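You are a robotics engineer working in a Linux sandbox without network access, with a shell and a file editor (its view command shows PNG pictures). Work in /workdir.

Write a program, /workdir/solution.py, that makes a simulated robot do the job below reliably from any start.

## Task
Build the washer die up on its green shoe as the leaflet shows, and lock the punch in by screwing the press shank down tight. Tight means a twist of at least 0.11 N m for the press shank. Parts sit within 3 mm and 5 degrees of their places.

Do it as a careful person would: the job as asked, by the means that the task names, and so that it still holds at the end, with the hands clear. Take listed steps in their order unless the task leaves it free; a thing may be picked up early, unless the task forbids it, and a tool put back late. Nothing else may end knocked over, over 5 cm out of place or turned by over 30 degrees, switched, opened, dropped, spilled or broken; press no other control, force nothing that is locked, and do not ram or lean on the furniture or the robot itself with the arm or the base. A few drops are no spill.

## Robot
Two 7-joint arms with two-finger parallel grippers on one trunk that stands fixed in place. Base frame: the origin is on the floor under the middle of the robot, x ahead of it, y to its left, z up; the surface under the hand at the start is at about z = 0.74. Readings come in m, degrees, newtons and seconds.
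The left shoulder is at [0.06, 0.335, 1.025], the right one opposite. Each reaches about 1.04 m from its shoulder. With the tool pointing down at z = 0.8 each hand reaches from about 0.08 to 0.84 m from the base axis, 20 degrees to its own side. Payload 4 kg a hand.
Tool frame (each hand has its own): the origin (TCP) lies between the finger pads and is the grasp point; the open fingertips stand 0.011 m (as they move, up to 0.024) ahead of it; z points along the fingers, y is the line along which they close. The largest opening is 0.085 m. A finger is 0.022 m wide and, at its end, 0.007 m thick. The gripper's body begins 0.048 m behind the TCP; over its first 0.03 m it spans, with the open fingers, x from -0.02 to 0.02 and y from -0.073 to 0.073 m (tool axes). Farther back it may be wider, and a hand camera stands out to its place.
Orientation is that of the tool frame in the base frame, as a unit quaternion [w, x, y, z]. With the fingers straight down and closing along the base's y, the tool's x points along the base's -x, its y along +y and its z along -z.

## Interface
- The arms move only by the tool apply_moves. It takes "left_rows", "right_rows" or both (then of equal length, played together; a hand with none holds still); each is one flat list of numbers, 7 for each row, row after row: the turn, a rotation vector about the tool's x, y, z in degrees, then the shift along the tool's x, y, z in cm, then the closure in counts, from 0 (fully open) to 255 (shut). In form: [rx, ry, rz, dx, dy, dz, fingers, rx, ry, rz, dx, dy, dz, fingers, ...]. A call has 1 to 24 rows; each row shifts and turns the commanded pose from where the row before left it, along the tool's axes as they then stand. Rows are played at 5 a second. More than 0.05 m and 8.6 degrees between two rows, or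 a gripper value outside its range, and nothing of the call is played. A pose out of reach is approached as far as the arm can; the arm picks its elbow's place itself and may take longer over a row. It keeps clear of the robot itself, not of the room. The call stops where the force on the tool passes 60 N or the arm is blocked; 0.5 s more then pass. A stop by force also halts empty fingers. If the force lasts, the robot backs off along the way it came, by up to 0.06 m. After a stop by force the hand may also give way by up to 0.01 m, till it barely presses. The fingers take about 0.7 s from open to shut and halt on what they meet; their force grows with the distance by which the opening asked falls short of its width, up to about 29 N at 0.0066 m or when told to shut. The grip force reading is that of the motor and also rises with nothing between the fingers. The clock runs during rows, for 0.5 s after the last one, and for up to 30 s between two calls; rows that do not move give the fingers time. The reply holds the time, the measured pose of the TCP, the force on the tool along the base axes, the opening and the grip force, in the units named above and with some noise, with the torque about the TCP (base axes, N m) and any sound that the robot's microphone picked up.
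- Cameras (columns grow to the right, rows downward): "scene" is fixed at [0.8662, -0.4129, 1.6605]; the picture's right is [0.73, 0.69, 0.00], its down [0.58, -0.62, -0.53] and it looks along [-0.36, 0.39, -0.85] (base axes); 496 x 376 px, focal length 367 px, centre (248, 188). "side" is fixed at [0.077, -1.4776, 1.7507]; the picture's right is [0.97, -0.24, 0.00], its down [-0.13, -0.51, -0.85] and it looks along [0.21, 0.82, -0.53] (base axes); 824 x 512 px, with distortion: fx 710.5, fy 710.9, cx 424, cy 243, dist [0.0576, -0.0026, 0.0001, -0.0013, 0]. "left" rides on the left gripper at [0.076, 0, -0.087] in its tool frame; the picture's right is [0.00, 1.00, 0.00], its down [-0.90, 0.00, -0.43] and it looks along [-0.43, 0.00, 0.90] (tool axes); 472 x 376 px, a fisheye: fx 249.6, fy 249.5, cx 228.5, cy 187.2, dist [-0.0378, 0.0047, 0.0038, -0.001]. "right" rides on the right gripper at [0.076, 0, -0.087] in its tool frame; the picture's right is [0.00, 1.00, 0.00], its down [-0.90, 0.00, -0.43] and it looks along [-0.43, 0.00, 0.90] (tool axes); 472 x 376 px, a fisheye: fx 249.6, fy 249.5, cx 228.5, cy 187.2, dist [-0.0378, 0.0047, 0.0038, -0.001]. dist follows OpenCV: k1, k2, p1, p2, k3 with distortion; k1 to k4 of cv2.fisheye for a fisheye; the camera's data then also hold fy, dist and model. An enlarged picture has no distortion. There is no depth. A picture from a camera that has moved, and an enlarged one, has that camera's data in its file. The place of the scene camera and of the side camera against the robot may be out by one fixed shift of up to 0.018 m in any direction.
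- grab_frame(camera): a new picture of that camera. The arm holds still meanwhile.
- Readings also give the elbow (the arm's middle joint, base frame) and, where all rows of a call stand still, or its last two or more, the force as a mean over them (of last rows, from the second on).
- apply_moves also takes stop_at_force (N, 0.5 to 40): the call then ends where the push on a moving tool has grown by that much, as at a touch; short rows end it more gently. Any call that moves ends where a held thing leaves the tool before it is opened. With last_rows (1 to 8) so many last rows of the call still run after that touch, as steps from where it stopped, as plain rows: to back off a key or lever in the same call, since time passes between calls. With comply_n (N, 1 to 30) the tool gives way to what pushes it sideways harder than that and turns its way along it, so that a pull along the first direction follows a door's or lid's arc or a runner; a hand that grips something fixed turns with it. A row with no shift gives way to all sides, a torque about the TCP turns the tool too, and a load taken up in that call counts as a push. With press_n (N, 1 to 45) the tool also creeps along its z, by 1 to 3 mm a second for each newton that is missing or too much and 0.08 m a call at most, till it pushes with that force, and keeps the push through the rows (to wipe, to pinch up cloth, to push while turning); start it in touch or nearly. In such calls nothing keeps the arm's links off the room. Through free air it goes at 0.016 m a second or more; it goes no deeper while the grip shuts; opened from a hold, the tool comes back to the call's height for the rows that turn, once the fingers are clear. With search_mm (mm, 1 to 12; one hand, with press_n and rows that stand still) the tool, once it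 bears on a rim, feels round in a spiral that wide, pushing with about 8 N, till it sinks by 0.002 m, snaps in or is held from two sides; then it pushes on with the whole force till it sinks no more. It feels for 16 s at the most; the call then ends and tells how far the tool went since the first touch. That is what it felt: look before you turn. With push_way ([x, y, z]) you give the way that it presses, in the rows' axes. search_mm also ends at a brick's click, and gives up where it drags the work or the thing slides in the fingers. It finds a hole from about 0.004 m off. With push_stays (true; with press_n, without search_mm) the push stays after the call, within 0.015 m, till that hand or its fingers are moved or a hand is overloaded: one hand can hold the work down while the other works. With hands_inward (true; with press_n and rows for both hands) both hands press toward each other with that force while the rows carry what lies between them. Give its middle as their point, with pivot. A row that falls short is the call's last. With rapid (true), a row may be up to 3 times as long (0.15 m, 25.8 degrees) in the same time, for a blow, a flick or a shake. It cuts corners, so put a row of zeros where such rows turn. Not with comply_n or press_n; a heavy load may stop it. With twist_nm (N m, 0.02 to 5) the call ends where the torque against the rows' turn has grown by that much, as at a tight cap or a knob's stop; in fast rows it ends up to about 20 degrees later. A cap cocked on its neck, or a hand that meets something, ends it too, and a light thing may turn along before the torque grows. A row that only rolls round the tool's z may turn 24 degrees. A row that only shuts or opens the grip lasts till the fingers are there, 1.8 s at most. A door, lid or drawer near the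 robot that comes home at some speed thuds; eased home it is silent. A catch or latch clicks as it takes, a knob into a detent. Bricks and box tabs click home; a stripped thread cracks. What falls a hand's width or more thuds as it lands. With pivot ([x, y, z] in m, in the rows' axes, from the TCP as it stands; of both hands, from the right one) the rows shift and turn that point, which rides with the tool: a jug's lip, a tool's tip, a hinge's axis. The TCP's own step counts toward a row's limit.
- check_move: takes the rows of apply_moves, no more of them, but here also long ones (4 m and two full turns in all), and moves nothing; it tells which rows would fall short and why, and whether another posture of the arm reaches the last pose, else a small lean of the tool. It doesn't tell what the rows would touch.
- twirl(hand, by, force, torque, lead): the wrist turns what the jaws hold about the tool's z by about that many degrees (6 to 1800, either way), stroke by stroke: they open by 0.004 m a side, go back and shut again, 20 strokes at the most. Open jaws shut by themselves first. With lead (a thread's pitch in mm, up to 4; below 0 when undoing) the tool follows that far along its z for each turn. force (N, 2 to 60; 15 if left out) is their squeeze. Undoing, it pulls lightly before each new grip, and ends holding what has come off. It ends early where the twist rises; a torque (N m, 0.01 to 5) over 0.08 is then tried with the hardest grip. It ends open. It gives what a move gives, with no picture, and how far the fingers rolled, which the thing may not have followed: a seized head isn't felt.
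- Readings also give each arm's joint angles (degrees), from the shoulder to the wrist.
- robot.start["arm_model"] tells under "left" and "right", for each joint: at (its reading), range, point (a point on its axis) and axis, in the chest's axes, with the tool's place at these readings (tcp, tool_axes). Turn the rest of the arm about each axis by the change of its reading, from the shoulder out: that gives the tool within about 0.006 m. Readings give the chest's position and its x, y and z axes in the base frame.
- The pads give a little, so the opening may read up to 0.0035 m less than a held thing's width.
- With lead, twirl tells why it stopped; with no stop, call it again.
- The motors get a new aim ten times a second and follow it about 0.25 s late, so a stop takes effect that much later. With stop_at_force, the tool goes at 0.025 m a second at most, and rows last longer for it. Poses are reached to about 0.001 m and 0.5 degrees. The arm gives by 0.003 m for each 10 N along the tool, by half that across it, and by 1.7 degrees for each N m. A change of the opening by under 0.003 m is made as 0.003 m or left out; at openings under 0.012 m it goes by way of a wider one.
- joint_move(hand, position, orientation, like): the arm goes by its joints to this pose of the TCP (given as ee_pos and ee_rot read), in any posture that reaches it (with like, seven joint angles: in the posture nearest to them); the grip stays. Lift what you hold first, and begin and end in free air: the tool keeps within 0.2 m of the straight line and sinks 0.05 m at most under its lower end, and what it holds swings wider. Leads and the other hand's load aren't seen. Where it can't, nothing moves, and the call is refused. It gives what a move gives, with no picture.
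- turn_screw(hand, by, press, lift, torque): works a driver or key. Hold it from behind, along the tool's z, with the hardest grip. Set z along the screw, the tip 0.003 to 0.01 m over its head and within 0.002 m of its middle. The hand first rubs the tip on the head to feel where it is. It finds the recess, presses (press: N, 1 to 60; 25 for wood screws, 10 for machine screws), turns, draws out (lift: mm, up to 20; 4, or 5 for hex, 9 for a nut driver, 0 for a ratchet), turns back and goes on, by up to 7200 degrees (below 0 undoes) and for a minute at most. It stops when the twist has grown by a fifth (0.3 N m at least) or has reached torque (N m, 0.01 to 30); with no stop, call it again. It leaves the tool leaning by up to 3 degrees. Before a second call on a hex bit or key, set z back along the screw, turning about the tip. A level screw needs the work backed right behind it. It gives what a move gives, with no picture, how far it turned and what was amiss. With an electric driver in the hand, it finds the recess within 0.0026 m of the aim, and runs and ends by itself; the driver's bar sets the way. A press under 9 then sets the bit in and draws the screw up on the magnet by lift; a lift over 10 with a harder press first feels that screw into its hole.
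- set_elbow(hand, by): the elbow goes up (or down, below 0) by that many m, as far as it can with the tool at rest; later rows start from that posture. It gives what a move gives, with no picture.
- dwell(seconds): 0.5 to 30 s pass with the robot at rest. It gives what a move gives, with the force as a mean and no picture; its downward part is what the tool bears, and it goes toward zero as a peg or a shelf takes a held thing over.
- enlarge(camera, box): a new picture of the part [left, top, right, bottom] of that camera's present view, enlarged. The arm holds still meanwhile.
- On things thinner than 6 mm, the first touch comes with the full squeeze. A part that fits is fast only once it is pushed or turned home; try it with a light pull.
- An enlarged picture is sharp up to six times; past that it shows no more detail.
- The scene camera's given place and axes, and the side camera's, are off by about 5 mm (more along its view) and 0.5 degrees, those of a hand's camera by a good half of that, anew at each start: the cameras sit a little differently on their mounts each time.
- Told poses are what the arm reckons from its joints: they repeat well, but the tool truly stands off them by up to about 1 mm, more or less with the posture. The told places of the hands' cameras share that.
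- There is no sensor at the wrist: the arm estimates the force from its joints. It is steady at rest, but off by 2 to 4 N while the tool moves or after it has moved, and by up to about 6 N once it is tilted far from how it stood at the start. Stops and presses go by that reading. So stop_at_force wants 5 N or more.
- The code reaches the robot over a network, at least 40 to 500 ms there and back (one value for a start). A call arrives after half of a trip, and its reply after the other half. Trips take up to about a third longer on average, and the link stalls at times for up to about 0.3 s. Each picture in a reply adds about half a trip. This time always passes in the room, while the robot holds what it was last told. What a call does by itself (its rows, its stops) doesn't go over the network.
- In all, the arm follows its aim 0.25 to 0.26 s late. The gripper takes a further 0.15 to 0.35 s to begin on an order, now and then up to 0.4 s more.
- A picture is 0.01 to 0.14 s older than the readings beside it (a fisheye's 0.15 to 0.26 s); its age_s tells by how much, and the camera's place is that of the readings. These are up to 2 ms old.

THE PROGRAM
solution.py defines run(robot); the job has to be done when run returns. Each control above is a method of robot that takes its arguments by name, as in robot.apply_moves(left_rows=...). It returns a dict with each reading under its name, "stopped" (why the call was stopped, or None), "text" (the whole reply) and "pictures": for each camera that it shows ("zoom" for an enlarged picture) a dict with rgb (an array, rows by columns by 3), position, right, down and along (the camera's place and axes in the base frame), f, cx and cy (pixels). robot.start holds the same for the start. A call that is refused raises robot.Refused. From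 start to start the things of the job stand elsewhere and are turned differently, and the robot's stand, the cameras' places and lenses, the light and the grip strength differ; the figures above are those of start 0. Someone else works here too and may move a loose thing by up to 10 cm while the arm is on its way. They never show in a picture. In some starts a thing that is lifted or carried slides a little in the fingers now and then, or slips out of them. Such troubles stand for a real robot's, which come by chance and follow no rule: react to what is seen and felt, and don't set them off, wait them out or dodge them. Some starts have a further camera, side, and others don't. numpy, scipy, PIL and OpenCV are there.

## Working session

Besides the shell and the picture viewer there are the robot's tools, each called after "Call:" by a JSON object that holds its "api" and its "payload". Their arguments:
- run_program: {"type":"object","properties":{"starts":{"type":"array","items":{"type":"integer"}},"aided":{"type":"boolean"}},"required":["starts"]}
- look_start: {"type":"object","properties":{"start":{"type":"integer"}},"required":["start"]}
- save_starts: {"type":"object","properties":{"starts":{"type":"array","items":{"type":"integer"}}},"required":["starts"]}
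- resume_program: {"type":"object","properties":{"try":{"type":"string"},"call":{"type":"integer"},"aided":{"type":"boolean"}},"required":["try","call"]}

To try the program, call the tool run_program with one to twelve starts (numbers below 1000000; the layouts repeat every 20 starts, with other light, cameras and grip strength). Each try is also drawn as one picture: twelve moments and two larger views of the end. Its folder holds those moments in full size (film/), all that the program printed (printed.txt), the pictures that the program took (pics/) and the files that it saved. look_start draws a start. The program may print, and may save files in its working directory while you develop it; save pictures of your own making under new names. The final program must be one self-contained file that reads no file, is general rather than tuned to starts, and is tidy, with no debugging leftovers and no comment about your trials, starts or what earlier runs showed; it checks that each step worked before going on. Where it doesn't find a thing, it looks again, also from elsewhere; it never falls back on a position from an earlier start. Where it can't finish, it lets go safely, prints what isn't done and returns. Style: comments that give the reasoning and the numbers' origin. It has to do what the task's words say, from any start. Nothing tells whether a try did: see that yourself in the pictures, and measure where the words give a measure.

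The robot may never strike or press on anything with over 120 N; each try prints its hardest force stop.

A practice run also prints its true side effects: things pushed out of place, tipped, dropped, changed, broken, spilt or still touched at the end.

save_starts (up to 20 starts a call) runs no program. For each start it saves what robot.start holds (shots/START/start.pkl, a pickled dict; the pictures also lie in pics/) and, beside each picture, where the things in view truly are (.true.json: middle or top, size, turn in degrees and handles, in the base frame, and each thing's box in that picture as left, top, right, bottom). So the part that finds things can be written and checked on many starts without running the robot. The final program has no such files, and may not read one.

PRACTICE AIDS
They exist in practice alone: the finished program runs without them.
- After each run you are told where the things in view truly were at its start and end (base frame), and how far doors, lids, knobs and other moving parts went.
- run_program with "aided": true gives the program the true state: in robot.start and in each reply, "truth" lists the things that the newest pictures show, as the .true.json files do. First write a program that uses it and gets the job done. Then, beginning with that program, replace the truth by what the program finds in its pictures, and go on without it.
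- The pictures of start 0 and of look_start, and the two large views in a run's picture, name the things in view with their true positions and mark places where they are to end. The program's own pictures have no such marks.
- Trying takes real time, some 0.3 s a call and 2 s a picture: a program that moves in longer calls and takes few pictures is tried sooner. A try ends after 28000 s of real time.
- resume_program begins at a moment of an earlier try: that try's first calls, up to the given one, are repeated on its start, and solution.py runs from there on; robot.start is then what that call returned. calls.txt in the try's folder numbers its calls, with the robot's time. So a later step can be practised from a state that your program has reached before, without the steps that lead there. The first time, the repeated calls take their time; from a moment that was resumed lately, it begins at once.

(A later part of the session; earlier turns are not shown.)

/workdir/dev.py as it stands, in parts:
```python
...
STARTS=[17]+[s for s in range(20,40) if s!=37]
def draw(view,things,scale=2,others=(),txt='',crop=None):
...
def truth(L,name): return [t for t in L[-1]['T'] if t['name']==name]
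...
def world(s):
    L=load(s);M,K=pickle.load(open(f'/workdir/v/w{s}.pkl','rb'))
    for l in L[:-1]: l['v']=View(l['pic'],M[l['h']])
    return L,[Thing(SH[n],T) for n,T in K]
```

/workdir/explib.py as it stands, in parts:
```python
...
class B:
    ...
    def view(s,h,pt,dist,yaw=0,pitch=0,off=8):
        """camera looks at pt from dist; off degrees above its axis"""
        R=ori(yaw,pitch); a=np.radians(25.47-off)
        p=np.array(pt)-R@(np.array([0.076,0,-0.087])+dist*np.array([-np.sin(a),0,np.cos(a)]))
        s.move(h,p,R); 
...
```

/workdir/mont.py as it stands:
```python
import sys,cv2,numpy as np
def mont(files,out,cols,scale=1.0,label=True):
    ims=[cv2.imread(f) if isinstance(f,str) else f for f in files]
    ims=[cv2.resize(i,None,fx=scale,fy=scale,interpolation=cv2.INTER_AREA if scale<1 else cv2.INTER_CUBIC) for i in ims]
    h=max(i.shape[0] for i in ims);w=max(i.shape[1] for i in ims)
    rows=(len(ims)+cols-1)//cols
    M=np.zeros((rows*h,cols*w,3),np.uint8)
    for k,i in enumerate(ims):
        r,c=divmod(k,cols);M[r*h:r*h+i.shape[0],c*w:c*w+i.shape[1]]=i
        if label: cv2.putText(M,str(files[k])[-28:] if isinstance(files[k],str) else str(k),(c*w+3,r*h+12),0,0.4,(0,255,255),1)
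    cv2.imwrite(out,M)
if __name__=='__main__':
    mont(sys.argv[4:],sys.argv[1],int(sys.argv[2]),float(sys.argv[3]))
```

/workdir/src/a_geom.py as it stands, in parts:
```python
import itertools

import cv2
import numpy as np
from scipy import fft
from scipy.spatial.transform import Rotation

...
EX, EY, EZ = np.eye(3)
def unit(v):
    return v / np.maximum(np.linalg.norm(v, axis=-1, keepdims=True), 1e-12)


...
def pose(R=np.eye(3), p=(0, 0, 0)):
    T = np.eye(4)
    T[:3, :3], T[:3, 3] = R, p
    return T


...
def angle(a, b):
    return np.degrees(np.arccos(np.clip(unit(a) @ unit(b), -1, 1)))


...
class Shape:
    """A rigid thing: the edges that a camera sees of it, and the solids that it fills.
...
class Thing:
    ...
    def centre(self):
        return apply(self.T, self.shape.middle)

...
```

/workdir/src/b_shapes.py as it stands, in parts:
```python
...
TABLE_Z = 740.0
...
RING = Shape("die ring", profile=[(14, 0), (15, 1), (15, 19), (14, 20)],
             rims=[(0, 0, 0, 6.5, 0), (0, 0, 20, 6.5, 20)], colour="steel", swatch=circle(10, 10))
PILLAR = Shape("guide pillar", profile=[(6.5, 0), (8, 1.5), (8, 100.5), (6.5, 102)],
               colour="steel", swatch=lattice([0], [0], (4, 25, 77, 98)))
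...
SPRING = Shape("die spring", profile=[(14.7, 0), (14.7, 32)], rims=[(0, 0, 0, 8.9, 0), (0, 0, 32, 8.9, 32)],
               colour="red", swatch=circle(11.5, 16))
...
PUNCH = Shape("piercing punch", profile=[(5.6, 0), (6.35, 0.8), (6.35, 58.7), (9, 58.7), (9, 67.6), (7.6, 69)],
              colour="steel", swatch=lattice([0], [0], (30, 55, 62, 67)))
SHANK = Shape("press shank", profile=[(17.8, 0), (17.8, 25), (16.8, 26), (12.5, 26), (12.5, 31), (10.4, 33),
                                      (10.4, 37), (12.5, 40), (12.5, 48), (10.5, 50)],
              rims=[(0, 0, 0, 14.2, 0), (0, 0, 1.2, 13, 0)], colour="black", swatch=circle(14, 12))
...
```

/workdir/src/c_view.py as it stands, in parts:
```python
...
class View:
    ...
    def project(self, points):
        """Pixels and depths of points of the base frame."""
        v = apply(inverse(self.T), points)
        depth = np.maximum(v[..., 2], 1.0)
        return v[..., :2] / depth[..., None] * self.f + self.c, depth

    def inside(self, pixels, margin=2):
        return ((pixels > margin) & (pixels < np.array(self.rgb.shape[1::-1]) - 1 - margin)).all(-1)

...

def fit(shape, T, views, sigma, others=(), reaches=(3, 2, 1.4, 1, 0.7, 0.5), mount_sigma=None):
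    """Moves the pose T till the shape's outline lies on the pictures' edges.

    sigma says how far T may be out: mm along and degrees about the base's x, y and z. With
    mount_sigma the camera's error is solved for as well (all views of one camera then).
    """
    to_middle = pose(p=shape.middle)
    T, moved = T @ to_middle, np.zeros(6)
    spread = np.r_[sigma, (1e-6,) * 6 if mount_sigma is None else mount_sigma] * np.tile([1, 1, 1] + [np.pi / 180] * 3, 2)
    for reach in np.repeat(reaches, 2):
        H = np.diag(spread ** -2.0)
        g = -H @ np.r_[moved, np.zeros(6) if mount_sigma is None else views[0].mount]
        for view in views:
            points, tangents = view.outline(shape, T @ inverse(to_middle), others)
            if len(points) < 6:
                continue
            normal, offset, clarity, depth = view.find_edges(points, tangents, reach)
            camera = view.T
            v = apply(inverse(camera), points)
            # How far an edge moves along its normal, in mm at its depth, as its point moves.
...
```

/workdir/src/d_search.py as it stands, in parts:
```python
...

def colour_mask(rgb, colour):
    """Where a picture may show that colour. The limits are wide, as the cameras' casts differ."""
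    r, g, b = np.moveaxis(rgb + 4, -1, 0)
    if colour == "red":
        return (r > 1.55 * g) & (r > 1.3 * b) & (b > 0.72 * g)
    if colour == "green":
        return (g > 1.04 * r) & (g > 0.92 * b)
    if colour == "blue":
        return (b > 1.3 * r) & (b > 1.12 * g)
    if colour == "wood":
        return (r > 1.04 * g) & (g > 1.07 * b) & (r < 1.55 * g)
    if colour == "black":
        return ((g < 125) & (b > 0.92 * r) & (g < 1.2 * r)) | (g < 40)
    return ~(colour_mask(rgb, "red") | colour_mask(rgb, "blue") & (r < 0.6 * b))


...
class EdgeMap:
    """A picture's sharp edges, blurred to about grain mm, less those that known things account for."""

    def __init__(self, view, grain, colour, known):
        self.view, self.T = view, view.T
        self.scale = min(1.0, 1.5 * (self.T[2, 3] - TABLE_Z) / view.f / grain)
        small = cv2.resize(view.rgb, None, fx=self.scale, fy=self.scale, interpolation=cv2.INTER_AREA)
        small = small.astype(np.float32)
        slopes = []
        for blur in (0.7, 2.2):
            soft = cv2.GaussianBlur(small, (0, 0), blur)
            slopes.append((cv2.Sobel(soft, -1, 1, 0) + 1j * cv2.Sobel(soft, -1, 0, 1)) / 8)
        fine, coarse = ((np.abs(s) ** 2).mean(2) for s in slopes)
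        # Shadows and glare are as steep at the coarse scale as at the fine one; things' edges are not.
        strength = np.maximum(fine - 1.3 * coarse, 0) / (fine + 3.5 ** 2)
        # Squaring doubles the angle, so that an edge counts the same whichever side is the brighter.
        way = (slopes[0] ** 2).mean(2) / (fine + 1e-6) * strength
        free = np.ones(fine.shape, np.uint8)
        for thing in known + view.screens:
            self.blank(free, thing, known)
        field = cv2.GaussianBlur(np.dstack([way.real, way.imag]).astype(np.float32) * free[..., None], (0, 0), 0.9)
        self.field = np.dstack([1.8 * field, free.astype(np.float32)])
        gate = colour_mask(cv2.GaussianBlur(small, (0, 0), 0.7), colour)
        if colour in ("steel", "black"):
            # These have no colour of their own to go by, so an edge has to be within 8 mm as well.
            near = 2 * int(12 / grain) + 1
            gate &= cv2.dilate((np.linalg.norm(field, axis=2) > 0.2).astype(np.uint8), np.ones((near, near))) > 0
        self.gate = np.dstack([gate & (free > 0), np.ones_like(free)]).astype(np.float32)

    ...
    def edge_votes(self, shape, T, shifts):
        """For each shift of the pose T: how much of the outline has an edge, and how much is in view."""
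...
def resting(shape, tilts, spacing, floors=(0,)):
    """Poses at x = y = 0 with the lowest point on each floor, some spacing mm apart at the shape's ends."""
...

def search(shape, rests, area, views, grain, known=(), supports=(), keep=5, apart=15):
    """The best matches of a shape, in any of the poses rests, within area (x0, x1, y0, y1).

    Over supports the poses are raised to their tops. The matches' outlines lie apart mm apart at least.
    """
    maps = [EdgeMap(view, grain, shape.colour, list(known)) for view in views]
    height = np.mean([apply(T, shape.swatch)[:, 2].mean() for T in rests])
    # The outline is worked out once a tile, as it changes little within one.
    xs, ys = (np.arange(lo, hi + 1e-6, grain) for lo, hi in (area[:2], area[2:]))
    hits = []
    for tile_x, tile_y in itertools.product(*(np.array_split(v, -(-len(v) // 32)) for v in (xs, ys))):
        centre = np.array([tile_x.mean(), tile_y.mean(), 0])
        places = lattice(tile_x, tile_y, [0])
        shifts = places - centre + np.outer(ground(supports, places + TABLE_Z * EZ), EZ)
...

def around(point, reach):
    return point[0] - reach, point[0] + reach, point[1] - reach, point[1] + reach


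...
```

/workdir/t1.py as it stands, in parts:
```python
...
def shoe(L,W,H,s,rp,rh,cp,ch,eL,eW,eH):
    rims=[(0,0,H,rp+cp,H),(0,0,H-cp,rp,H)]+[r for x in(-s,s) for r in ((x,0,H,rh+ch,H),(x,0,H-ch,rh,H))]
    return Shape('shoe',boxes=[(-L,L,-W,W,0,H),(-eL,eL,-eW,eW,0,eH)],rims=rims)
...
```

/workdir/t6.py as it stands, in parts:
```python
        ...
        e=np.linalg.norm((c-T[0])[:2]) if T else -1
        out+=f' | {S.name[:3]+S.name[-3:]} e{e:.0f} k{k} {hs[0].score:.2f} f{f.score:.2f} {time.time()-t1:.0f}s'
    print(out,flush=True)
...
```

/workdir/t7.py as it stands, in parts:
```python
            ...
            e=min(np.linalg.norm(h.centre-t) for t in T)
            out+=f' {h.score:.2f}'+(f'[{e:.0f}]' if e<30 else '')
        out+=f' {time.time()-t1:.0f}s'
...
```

View /workdir/v/a.png

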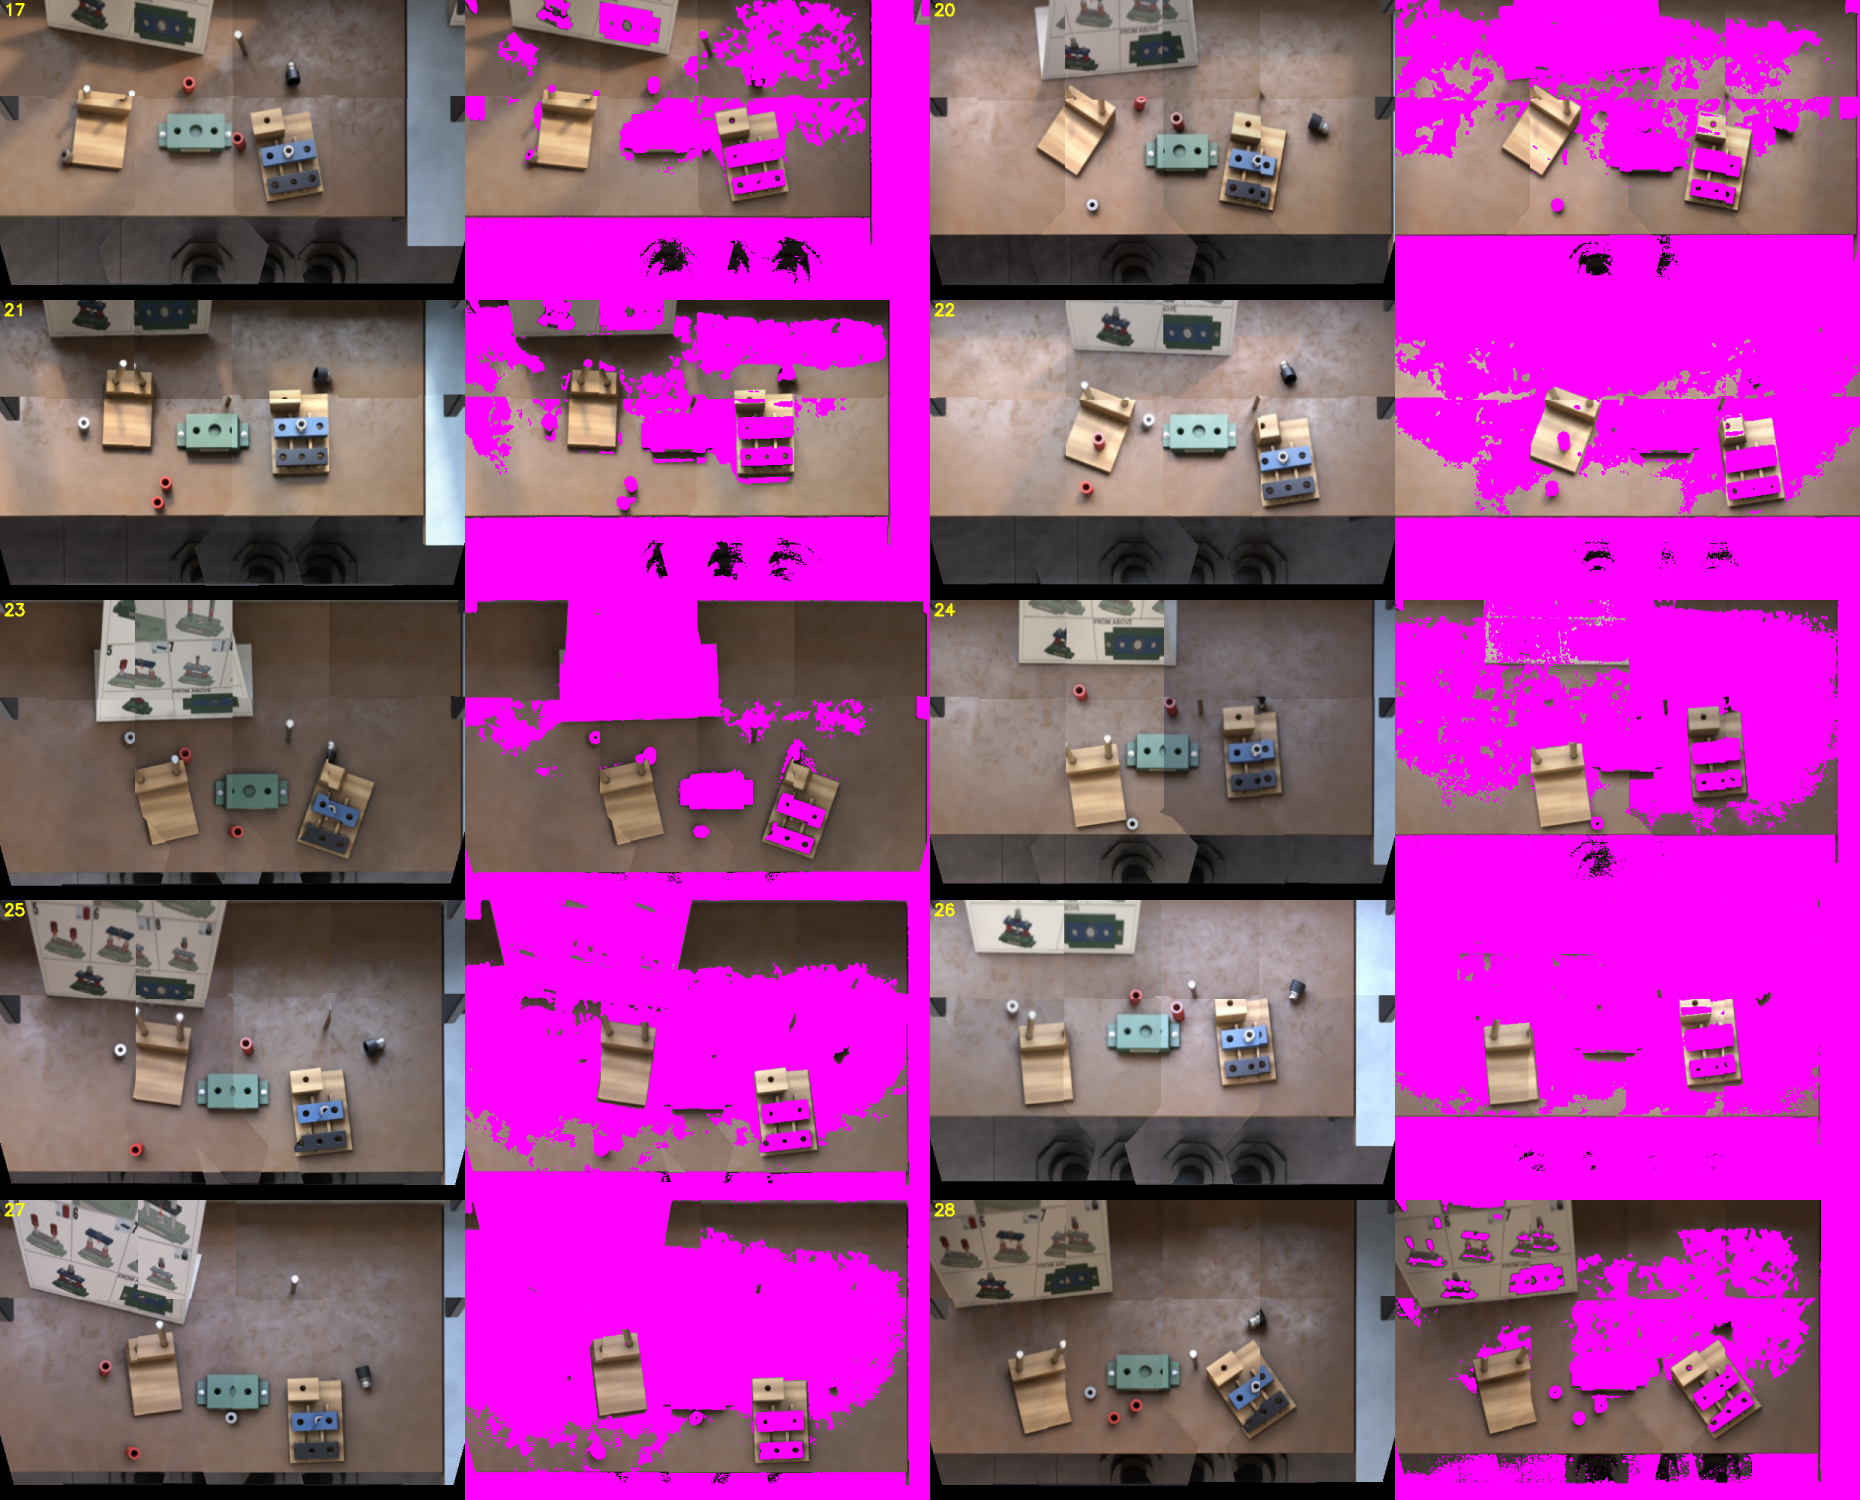

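```bash
cd /workdir && cp -r src src_old && python3 - <<'E'
import re
def sub(f,a,b,n=1):
    s=open(f).read(); assert s.count(a)>=1,(f,a); open(f,'w').write(s.replace(a,b) if n==0 else s.replace(a,b,n))
sub('src/a_geom.py','import itertools\n','import collections\nimport functools\nimport itertools\n')
sub('src/a_geom.py','from scipy import fft\n','from scipy.linalg import block_diag\n')
sub('src/a_geom.py',"    return np.degrees(np.arccos(np.clip(unit(a) @ unit(b), -1, 1)))","    return np.degrees(np.arccos(np.clip((unit(a) * unit(b)).sum(-1), -1, 1)))")
sub('src/c_view.py',"def fit(shape, T, views, sigma, others=(), reaches=(3, 2, 1.4, 1, 0.7, 0.5), mount_sigma=None):","def fit(shape, T, views, sigma, others=(), reaches=(3, 2, 1.4, 1, 0.7, 0.5), axes=np.eye(3), mount_sigma=None):")
sub('src/c_view.py',"""mm along and degrees about the base's x, y and z. With
    mount_sigma the""","""mm along and degrees about the three axes. With
    mount_sigma the""")
sub('src/c_view.py',"""    for reach in np.repeat(reaches, 2):
        H = np.diag(spread ** -2.0)
""","""    frame = block_diag(axes, axes, np.eye(6))
    for reach in np.repeat(reaches, 2):
        H = frame @ np.diag(spread ** -2.0) @ frame.T
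""")
sub('src/d_search.py',"def __init__(self, view, grain, colour, known):","def __init__(self, view, grain, colour, known, table):")
sub('src/d_search.py',"""        free = np.ones(fine.shape, np.uint8)
""","""        rows, columns = (np.indices(fine.shape) + 0.5) / self.scale - 0.5
        spots = view.on_table(np.dstack([columns, rows]))
        free = ((spots > table[::2]) & (spots < table[1::2])).all(-1).astype(np.uint8)
""")
sub('src/c_view.py',"""    def inside(self""","""    def on_table(self, pixels):
        \"\"\"Where the rays through these pixels meet the table's plane: x and y.\"\"\"
        camera = self.T
        rays = ((pixels - self.c) / self.f) @ camera[:3, :2].T + camera[:3, 2]
        return camera[:2, 3] + rays[..., :2] * (TABLE_Z - camera[2, 3]) / np.minimum(rays[..., 2:], -1e-3)

    def inside(self""")
sub('src/d_search.py',"def search(shape, rests, area, views, grain, known=(), supports=(), keep=5, apart=15):","def search(shape, rests, area, views, grain, known=(), supports=(), table=REACHABLE, keep=5, apart=15):")
sub('src/d_search.py',"EdgeMap(view, grain, shape.colour, list(known))","EdgeMap(view, grain, shape.colour, list(known), table)")
sub('src/d_search.py',"def colour_mask(rgb","REACHABLE = (150, 950, -650, 650)       # x0, x1, y0, y1 of what the two hands can reach\n\n\ndef colour_mask(rgb")
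sub('src/d_search.py',"def around(point",'''def table_area(shoe, views, known):
    """The table as x0, x1, y0, y1: it ends 5 mm short of the first long straight edge each way from the shoe."""
    maps = [EdgeMap(view, 3, "steel", known, np.add(REACHABLE, (-20, 20, -20, 20))) for view in views]
    area, distances = list(REACHABLE), np.arange(100, 700, 2)
    for k, way in enumerate((-EX, EX, -EY, EY)):
        line = Shape("edge", lines=[(-200 * np.cross(way, EZ), 200 * np.cross(way, EZ))])
        edges, in_view = sum(m.edge_votes(line, pose(p=shoe.T[:3, 3]), np.outer(distances, way)) for m in maps).T
        for distance in distances[edges > 0.3 * (in_view + 0.4)][:1]:
            area[k] = (shoe.T[:3, 3] + (distance - 5) * way)[k // 2]
    return tuple(area)


def around(point''')
E
cat > t11.py <<'E'
from dev import *
for s in map(int,sys.argv[1:]) if len(sys.argv)>1 else STARTS:
    L,K=world(s);V=[l['v'] for l in L if l['tag']=='survey'];out=f'{s}:'
    A=table_area(K[0],V,[K[0],K[5]]);out+=f' {(np.array(A)-np.repeat(K[0].T[:2,3],2)).round().astype(int)}'
    sup=K[:5]
    for S,tilts,fl,n in((SPRING,[0,90],[0],2),(PILLAR,[0],[-30,0],2),(SHANK,[0,103,180],[0],1),(RING,[0,40,90],[0],1),(PUNCH,[0,87,180],[0],1)):
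        t1=time.time()
        hs=search(S,resting(S,tilts,5,fl),A,V,3,K,sup,A,keep=n+2,apart=25)
        T=[np.array(t['centre'])*1000 for t in truth(L,S.name)]
        out+=f' | {S.name[-4:]}'
        for h in hs:
            e=min(np.linalg.norm(h.centre-t) for t in T)
            out+=f' {h.score*100:.0f}'+(f'[{e:.0f}]' if e<30 else '')
        out+=f' {time.time()-t1:.0f}s'
        K=K+hs[:n]
    print(out,flush=True)
E
export OMP_NUM_THREADS=1; (python3 t11.py 17 20 21 22 23 24 25 26 27 28 > v/o1 2>&1 & python3 t11.py 29 30 31 32 33 34 35 36 38 39 > v/o2 2>&1; wait); cat v/o1 v/o2
```

```text
17: [-203  375 -553  550] | ring 77[0] 58[0] 11[17] 0s | llar 43 36[2] 31[4] 28 1s | hank 30 23[1] 16 2s | ring 42[1] 33 32 4s | unch 31 30 27 6s
20: [-203  424 -600  700] | ring 71[2] 59[2] 12[14] 0s | llar 38 36 34 33[3] 1s | hank 32 29[1] 21 2s | ring 72[1] 41 40 5s | unch 42 38 32 8s
21: [-201  374 -297  599] | ring 67[3] 58[4] 0s | llar 37[2] 35 30[3] 28 1s | hank 24 16[1] 16 2s | ring 74[2] 38 37 3s | unch 37 34 23 6s
22: [-203  205 -550  750] | ring 57[1] 53[1] 7[17] 6[17] 0s | llar 41 36[1] 29 29[2] 1s | hank 24[3] 10 6[23] 1s | ring 60[1] 37 37 3s | unch 31 26 26 6s
23: [-203  507 -600  700] | ring 78[2] 78[2] 2[14] 1 0s | llar 41 38[1] 31 30 1s | hank 21[4] 21 19 2s | ring 80[3] 39 35 3s | unch 34 31 26 4s
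24: [-201  231 -651  649] | ring 72[2] 68[0] 9[15] 0s | llar 45 43[1] 39 35[29] 1s | hank 43[1] 17 15 2s | ring 39 37[10] 30 3s | unch 51[1] 41 26 6s
25: [-203  524 -553  650] | ring 75[1] 70[2] 7[20] 7[17] 0s | llar 35[0] 33 32 30 1s | hank 26[3] 26 25 3s | ring 76[2] 45 28 4s | unch 32 30 28 6s
26: [-203  209 -553  600] | ring 72[0] 71[1] 0s | llar 46[1] 32 32 28[29] 1s | hank 23[17] 18[9] 14 1s | ring 74[2] 36 35 3s | unch 28 28 22 6s
27: [-203  503 -553  651] | ring 78[1] 75[1] 4[15] 4[17] 0s | llar 43[3] 40[1] 40 33 1s | hank 28[2] 21 19 2s | ring 79[1] 42 42 4s | unch 57[3] 35 31 7s
28: [-203  475 -555  599] | ring 75[2] 74[1] 0s | llar 36 32[1] 28[1] 26 1s | hank 22[2] 12[17] 12[29] 2s | ring 77[3] 38 34 3s | unch 32 24 22 5s
29: [-203  475 -553  650] | ring 71[2] 65[2] 9[18] 0[17] 0s | llar 46[1] 44 42[2] 29 1s | hank 27 25[2] 23 2s | ring 79[2] 41 40 4s | unch 44 27 21 7s
30: [-203  475 -553  650] | ring 79[2] 63[2] 15[20] 5[14] 0s | llar 44[1] 38 34[2] 34 1s | hank 42 38 38 2s | ring 32 26 25 5s | unch 41[2] 37 29 8s
31: [-203  524 -553  599] | ring 70[2] 60[2] 5[17] 4[17] 0s | llar 42[1] 35 35 33 1s | hank 16 16[8] 14 2s | ring 63[1] 42 28 4s | unch 47[2] 24 23 6s
32: [-203  476 -551  600] | ring 68[1] 66[0] 1[19] 0s | llar 35 32 31 31 1s | hank 24 21 15[1] 3s | ring 79[0] 43 42 5s | unch 31 27 27 9s
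33: [-203  501 -551  701] | ring 78[2] 61[3] 13[19] 9[15] 0s | llar 32 31[1] 30 25 1s | hank 25 22[2] 20 2s | ring 87[1] 34 31 2s | unch 30 29 25 4s
34: [-203  503 -550  750] | ring 80[1] 67[2] 5[19] 1[15] 0s | llar 38 30[2] 30 28 1s | hank 23[1] 14[14] 11 2s | ring 45 25 25[0] 4s | unch 25 23 23 5s
35: [-203  425 -599  701] | ring 54[2] 33[8] 19[7] 18[16] 0s | llar 39 38 32[9] 30 1s | hank 29 28[13] 22 3s | ring 50[1] 46 34 4s | unch 32 26 26 8s
36: [-203  425 -553  700] | ring 81[1] 80[1] 1[19] 0s | llar 35[1] 33 32 31 1s | hank 24 24[15] 23 2s | ring 54[1] 35 30 3s | unch 31 29 21 4s
38: [-205  505 -553  651] | ring 81[1] 77[2] 11[16] 1[19] 0s | llar 44[1] 30[3] 27 27 1s | hank 23[1] 23 21 3s | ring 64[2] 33 30 3s | unch 36[8] 25 23 5s
39: [-203  424 -600  700] | ring 65[2] 38[3] 0s | llar 37 32 32 32 1s | hank 37 30 25[3] 3s | ring 71[2] 44 40 6s | unch 32 30 29 9s
```

```bash
cd /workdir && cat > t8.py <<'E'
from dev import *
ims=[]
for s,S,tilts,fl in((20,PILLAR,[0],[-30,0]),(32,PILLAR,[0],[-30,0]),(20,PUNCH,[0,87,180],[0]),(29,PUNCH,[0,87,180],[0]),(30,SHANK,[0,103,180],[0]),(39,SHANK,[0,103,180],[0]),(30,RING,[0,90],[0])):
    L,K=world(s);V=[l['v'] for l in L if l['tag']=='survey']
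    A=table_area(K[0],V,K)
    K=K+search(SPRING,resting(SPRING,[0],5),A,V,3,K,K[:5],A,keep=2,apart=25)
    hs=search(S,resting(S,tilts,5,fl),A,V,3,K,K[:5],A,keep=5,apart=25)
    t=np.array(truth(L,S.name)[0]['centre'])*1000
    hs+=search(S,resting(S,tilts,5,fl),around(t,4),V,3,K,K[:5],keep=1,apart=25) or hs[:1]
    for h in hs:
        f=fit(S,h.T,V,[4,4,3,8,8,8],K,reaches=(2.5,2,1.5))
        v=min(V,key=lambda v:np.abs(v.project(h.centre)[0]-236).max())
        im=draw(v,[f],3,crop=65);im=cv2.resize(im,(200,200));cv2.putText(im,f'{h.centre[:2].round()} {h.score:.2f} {f.score:.2f}',(2,14),0,.42,(0,255,255));ims.append(im)
mont(ims,'v/a.png',6,1,False)
E
OMP_NUM_THREADS=1 python3 t8.py
```

```text
(no output)
```

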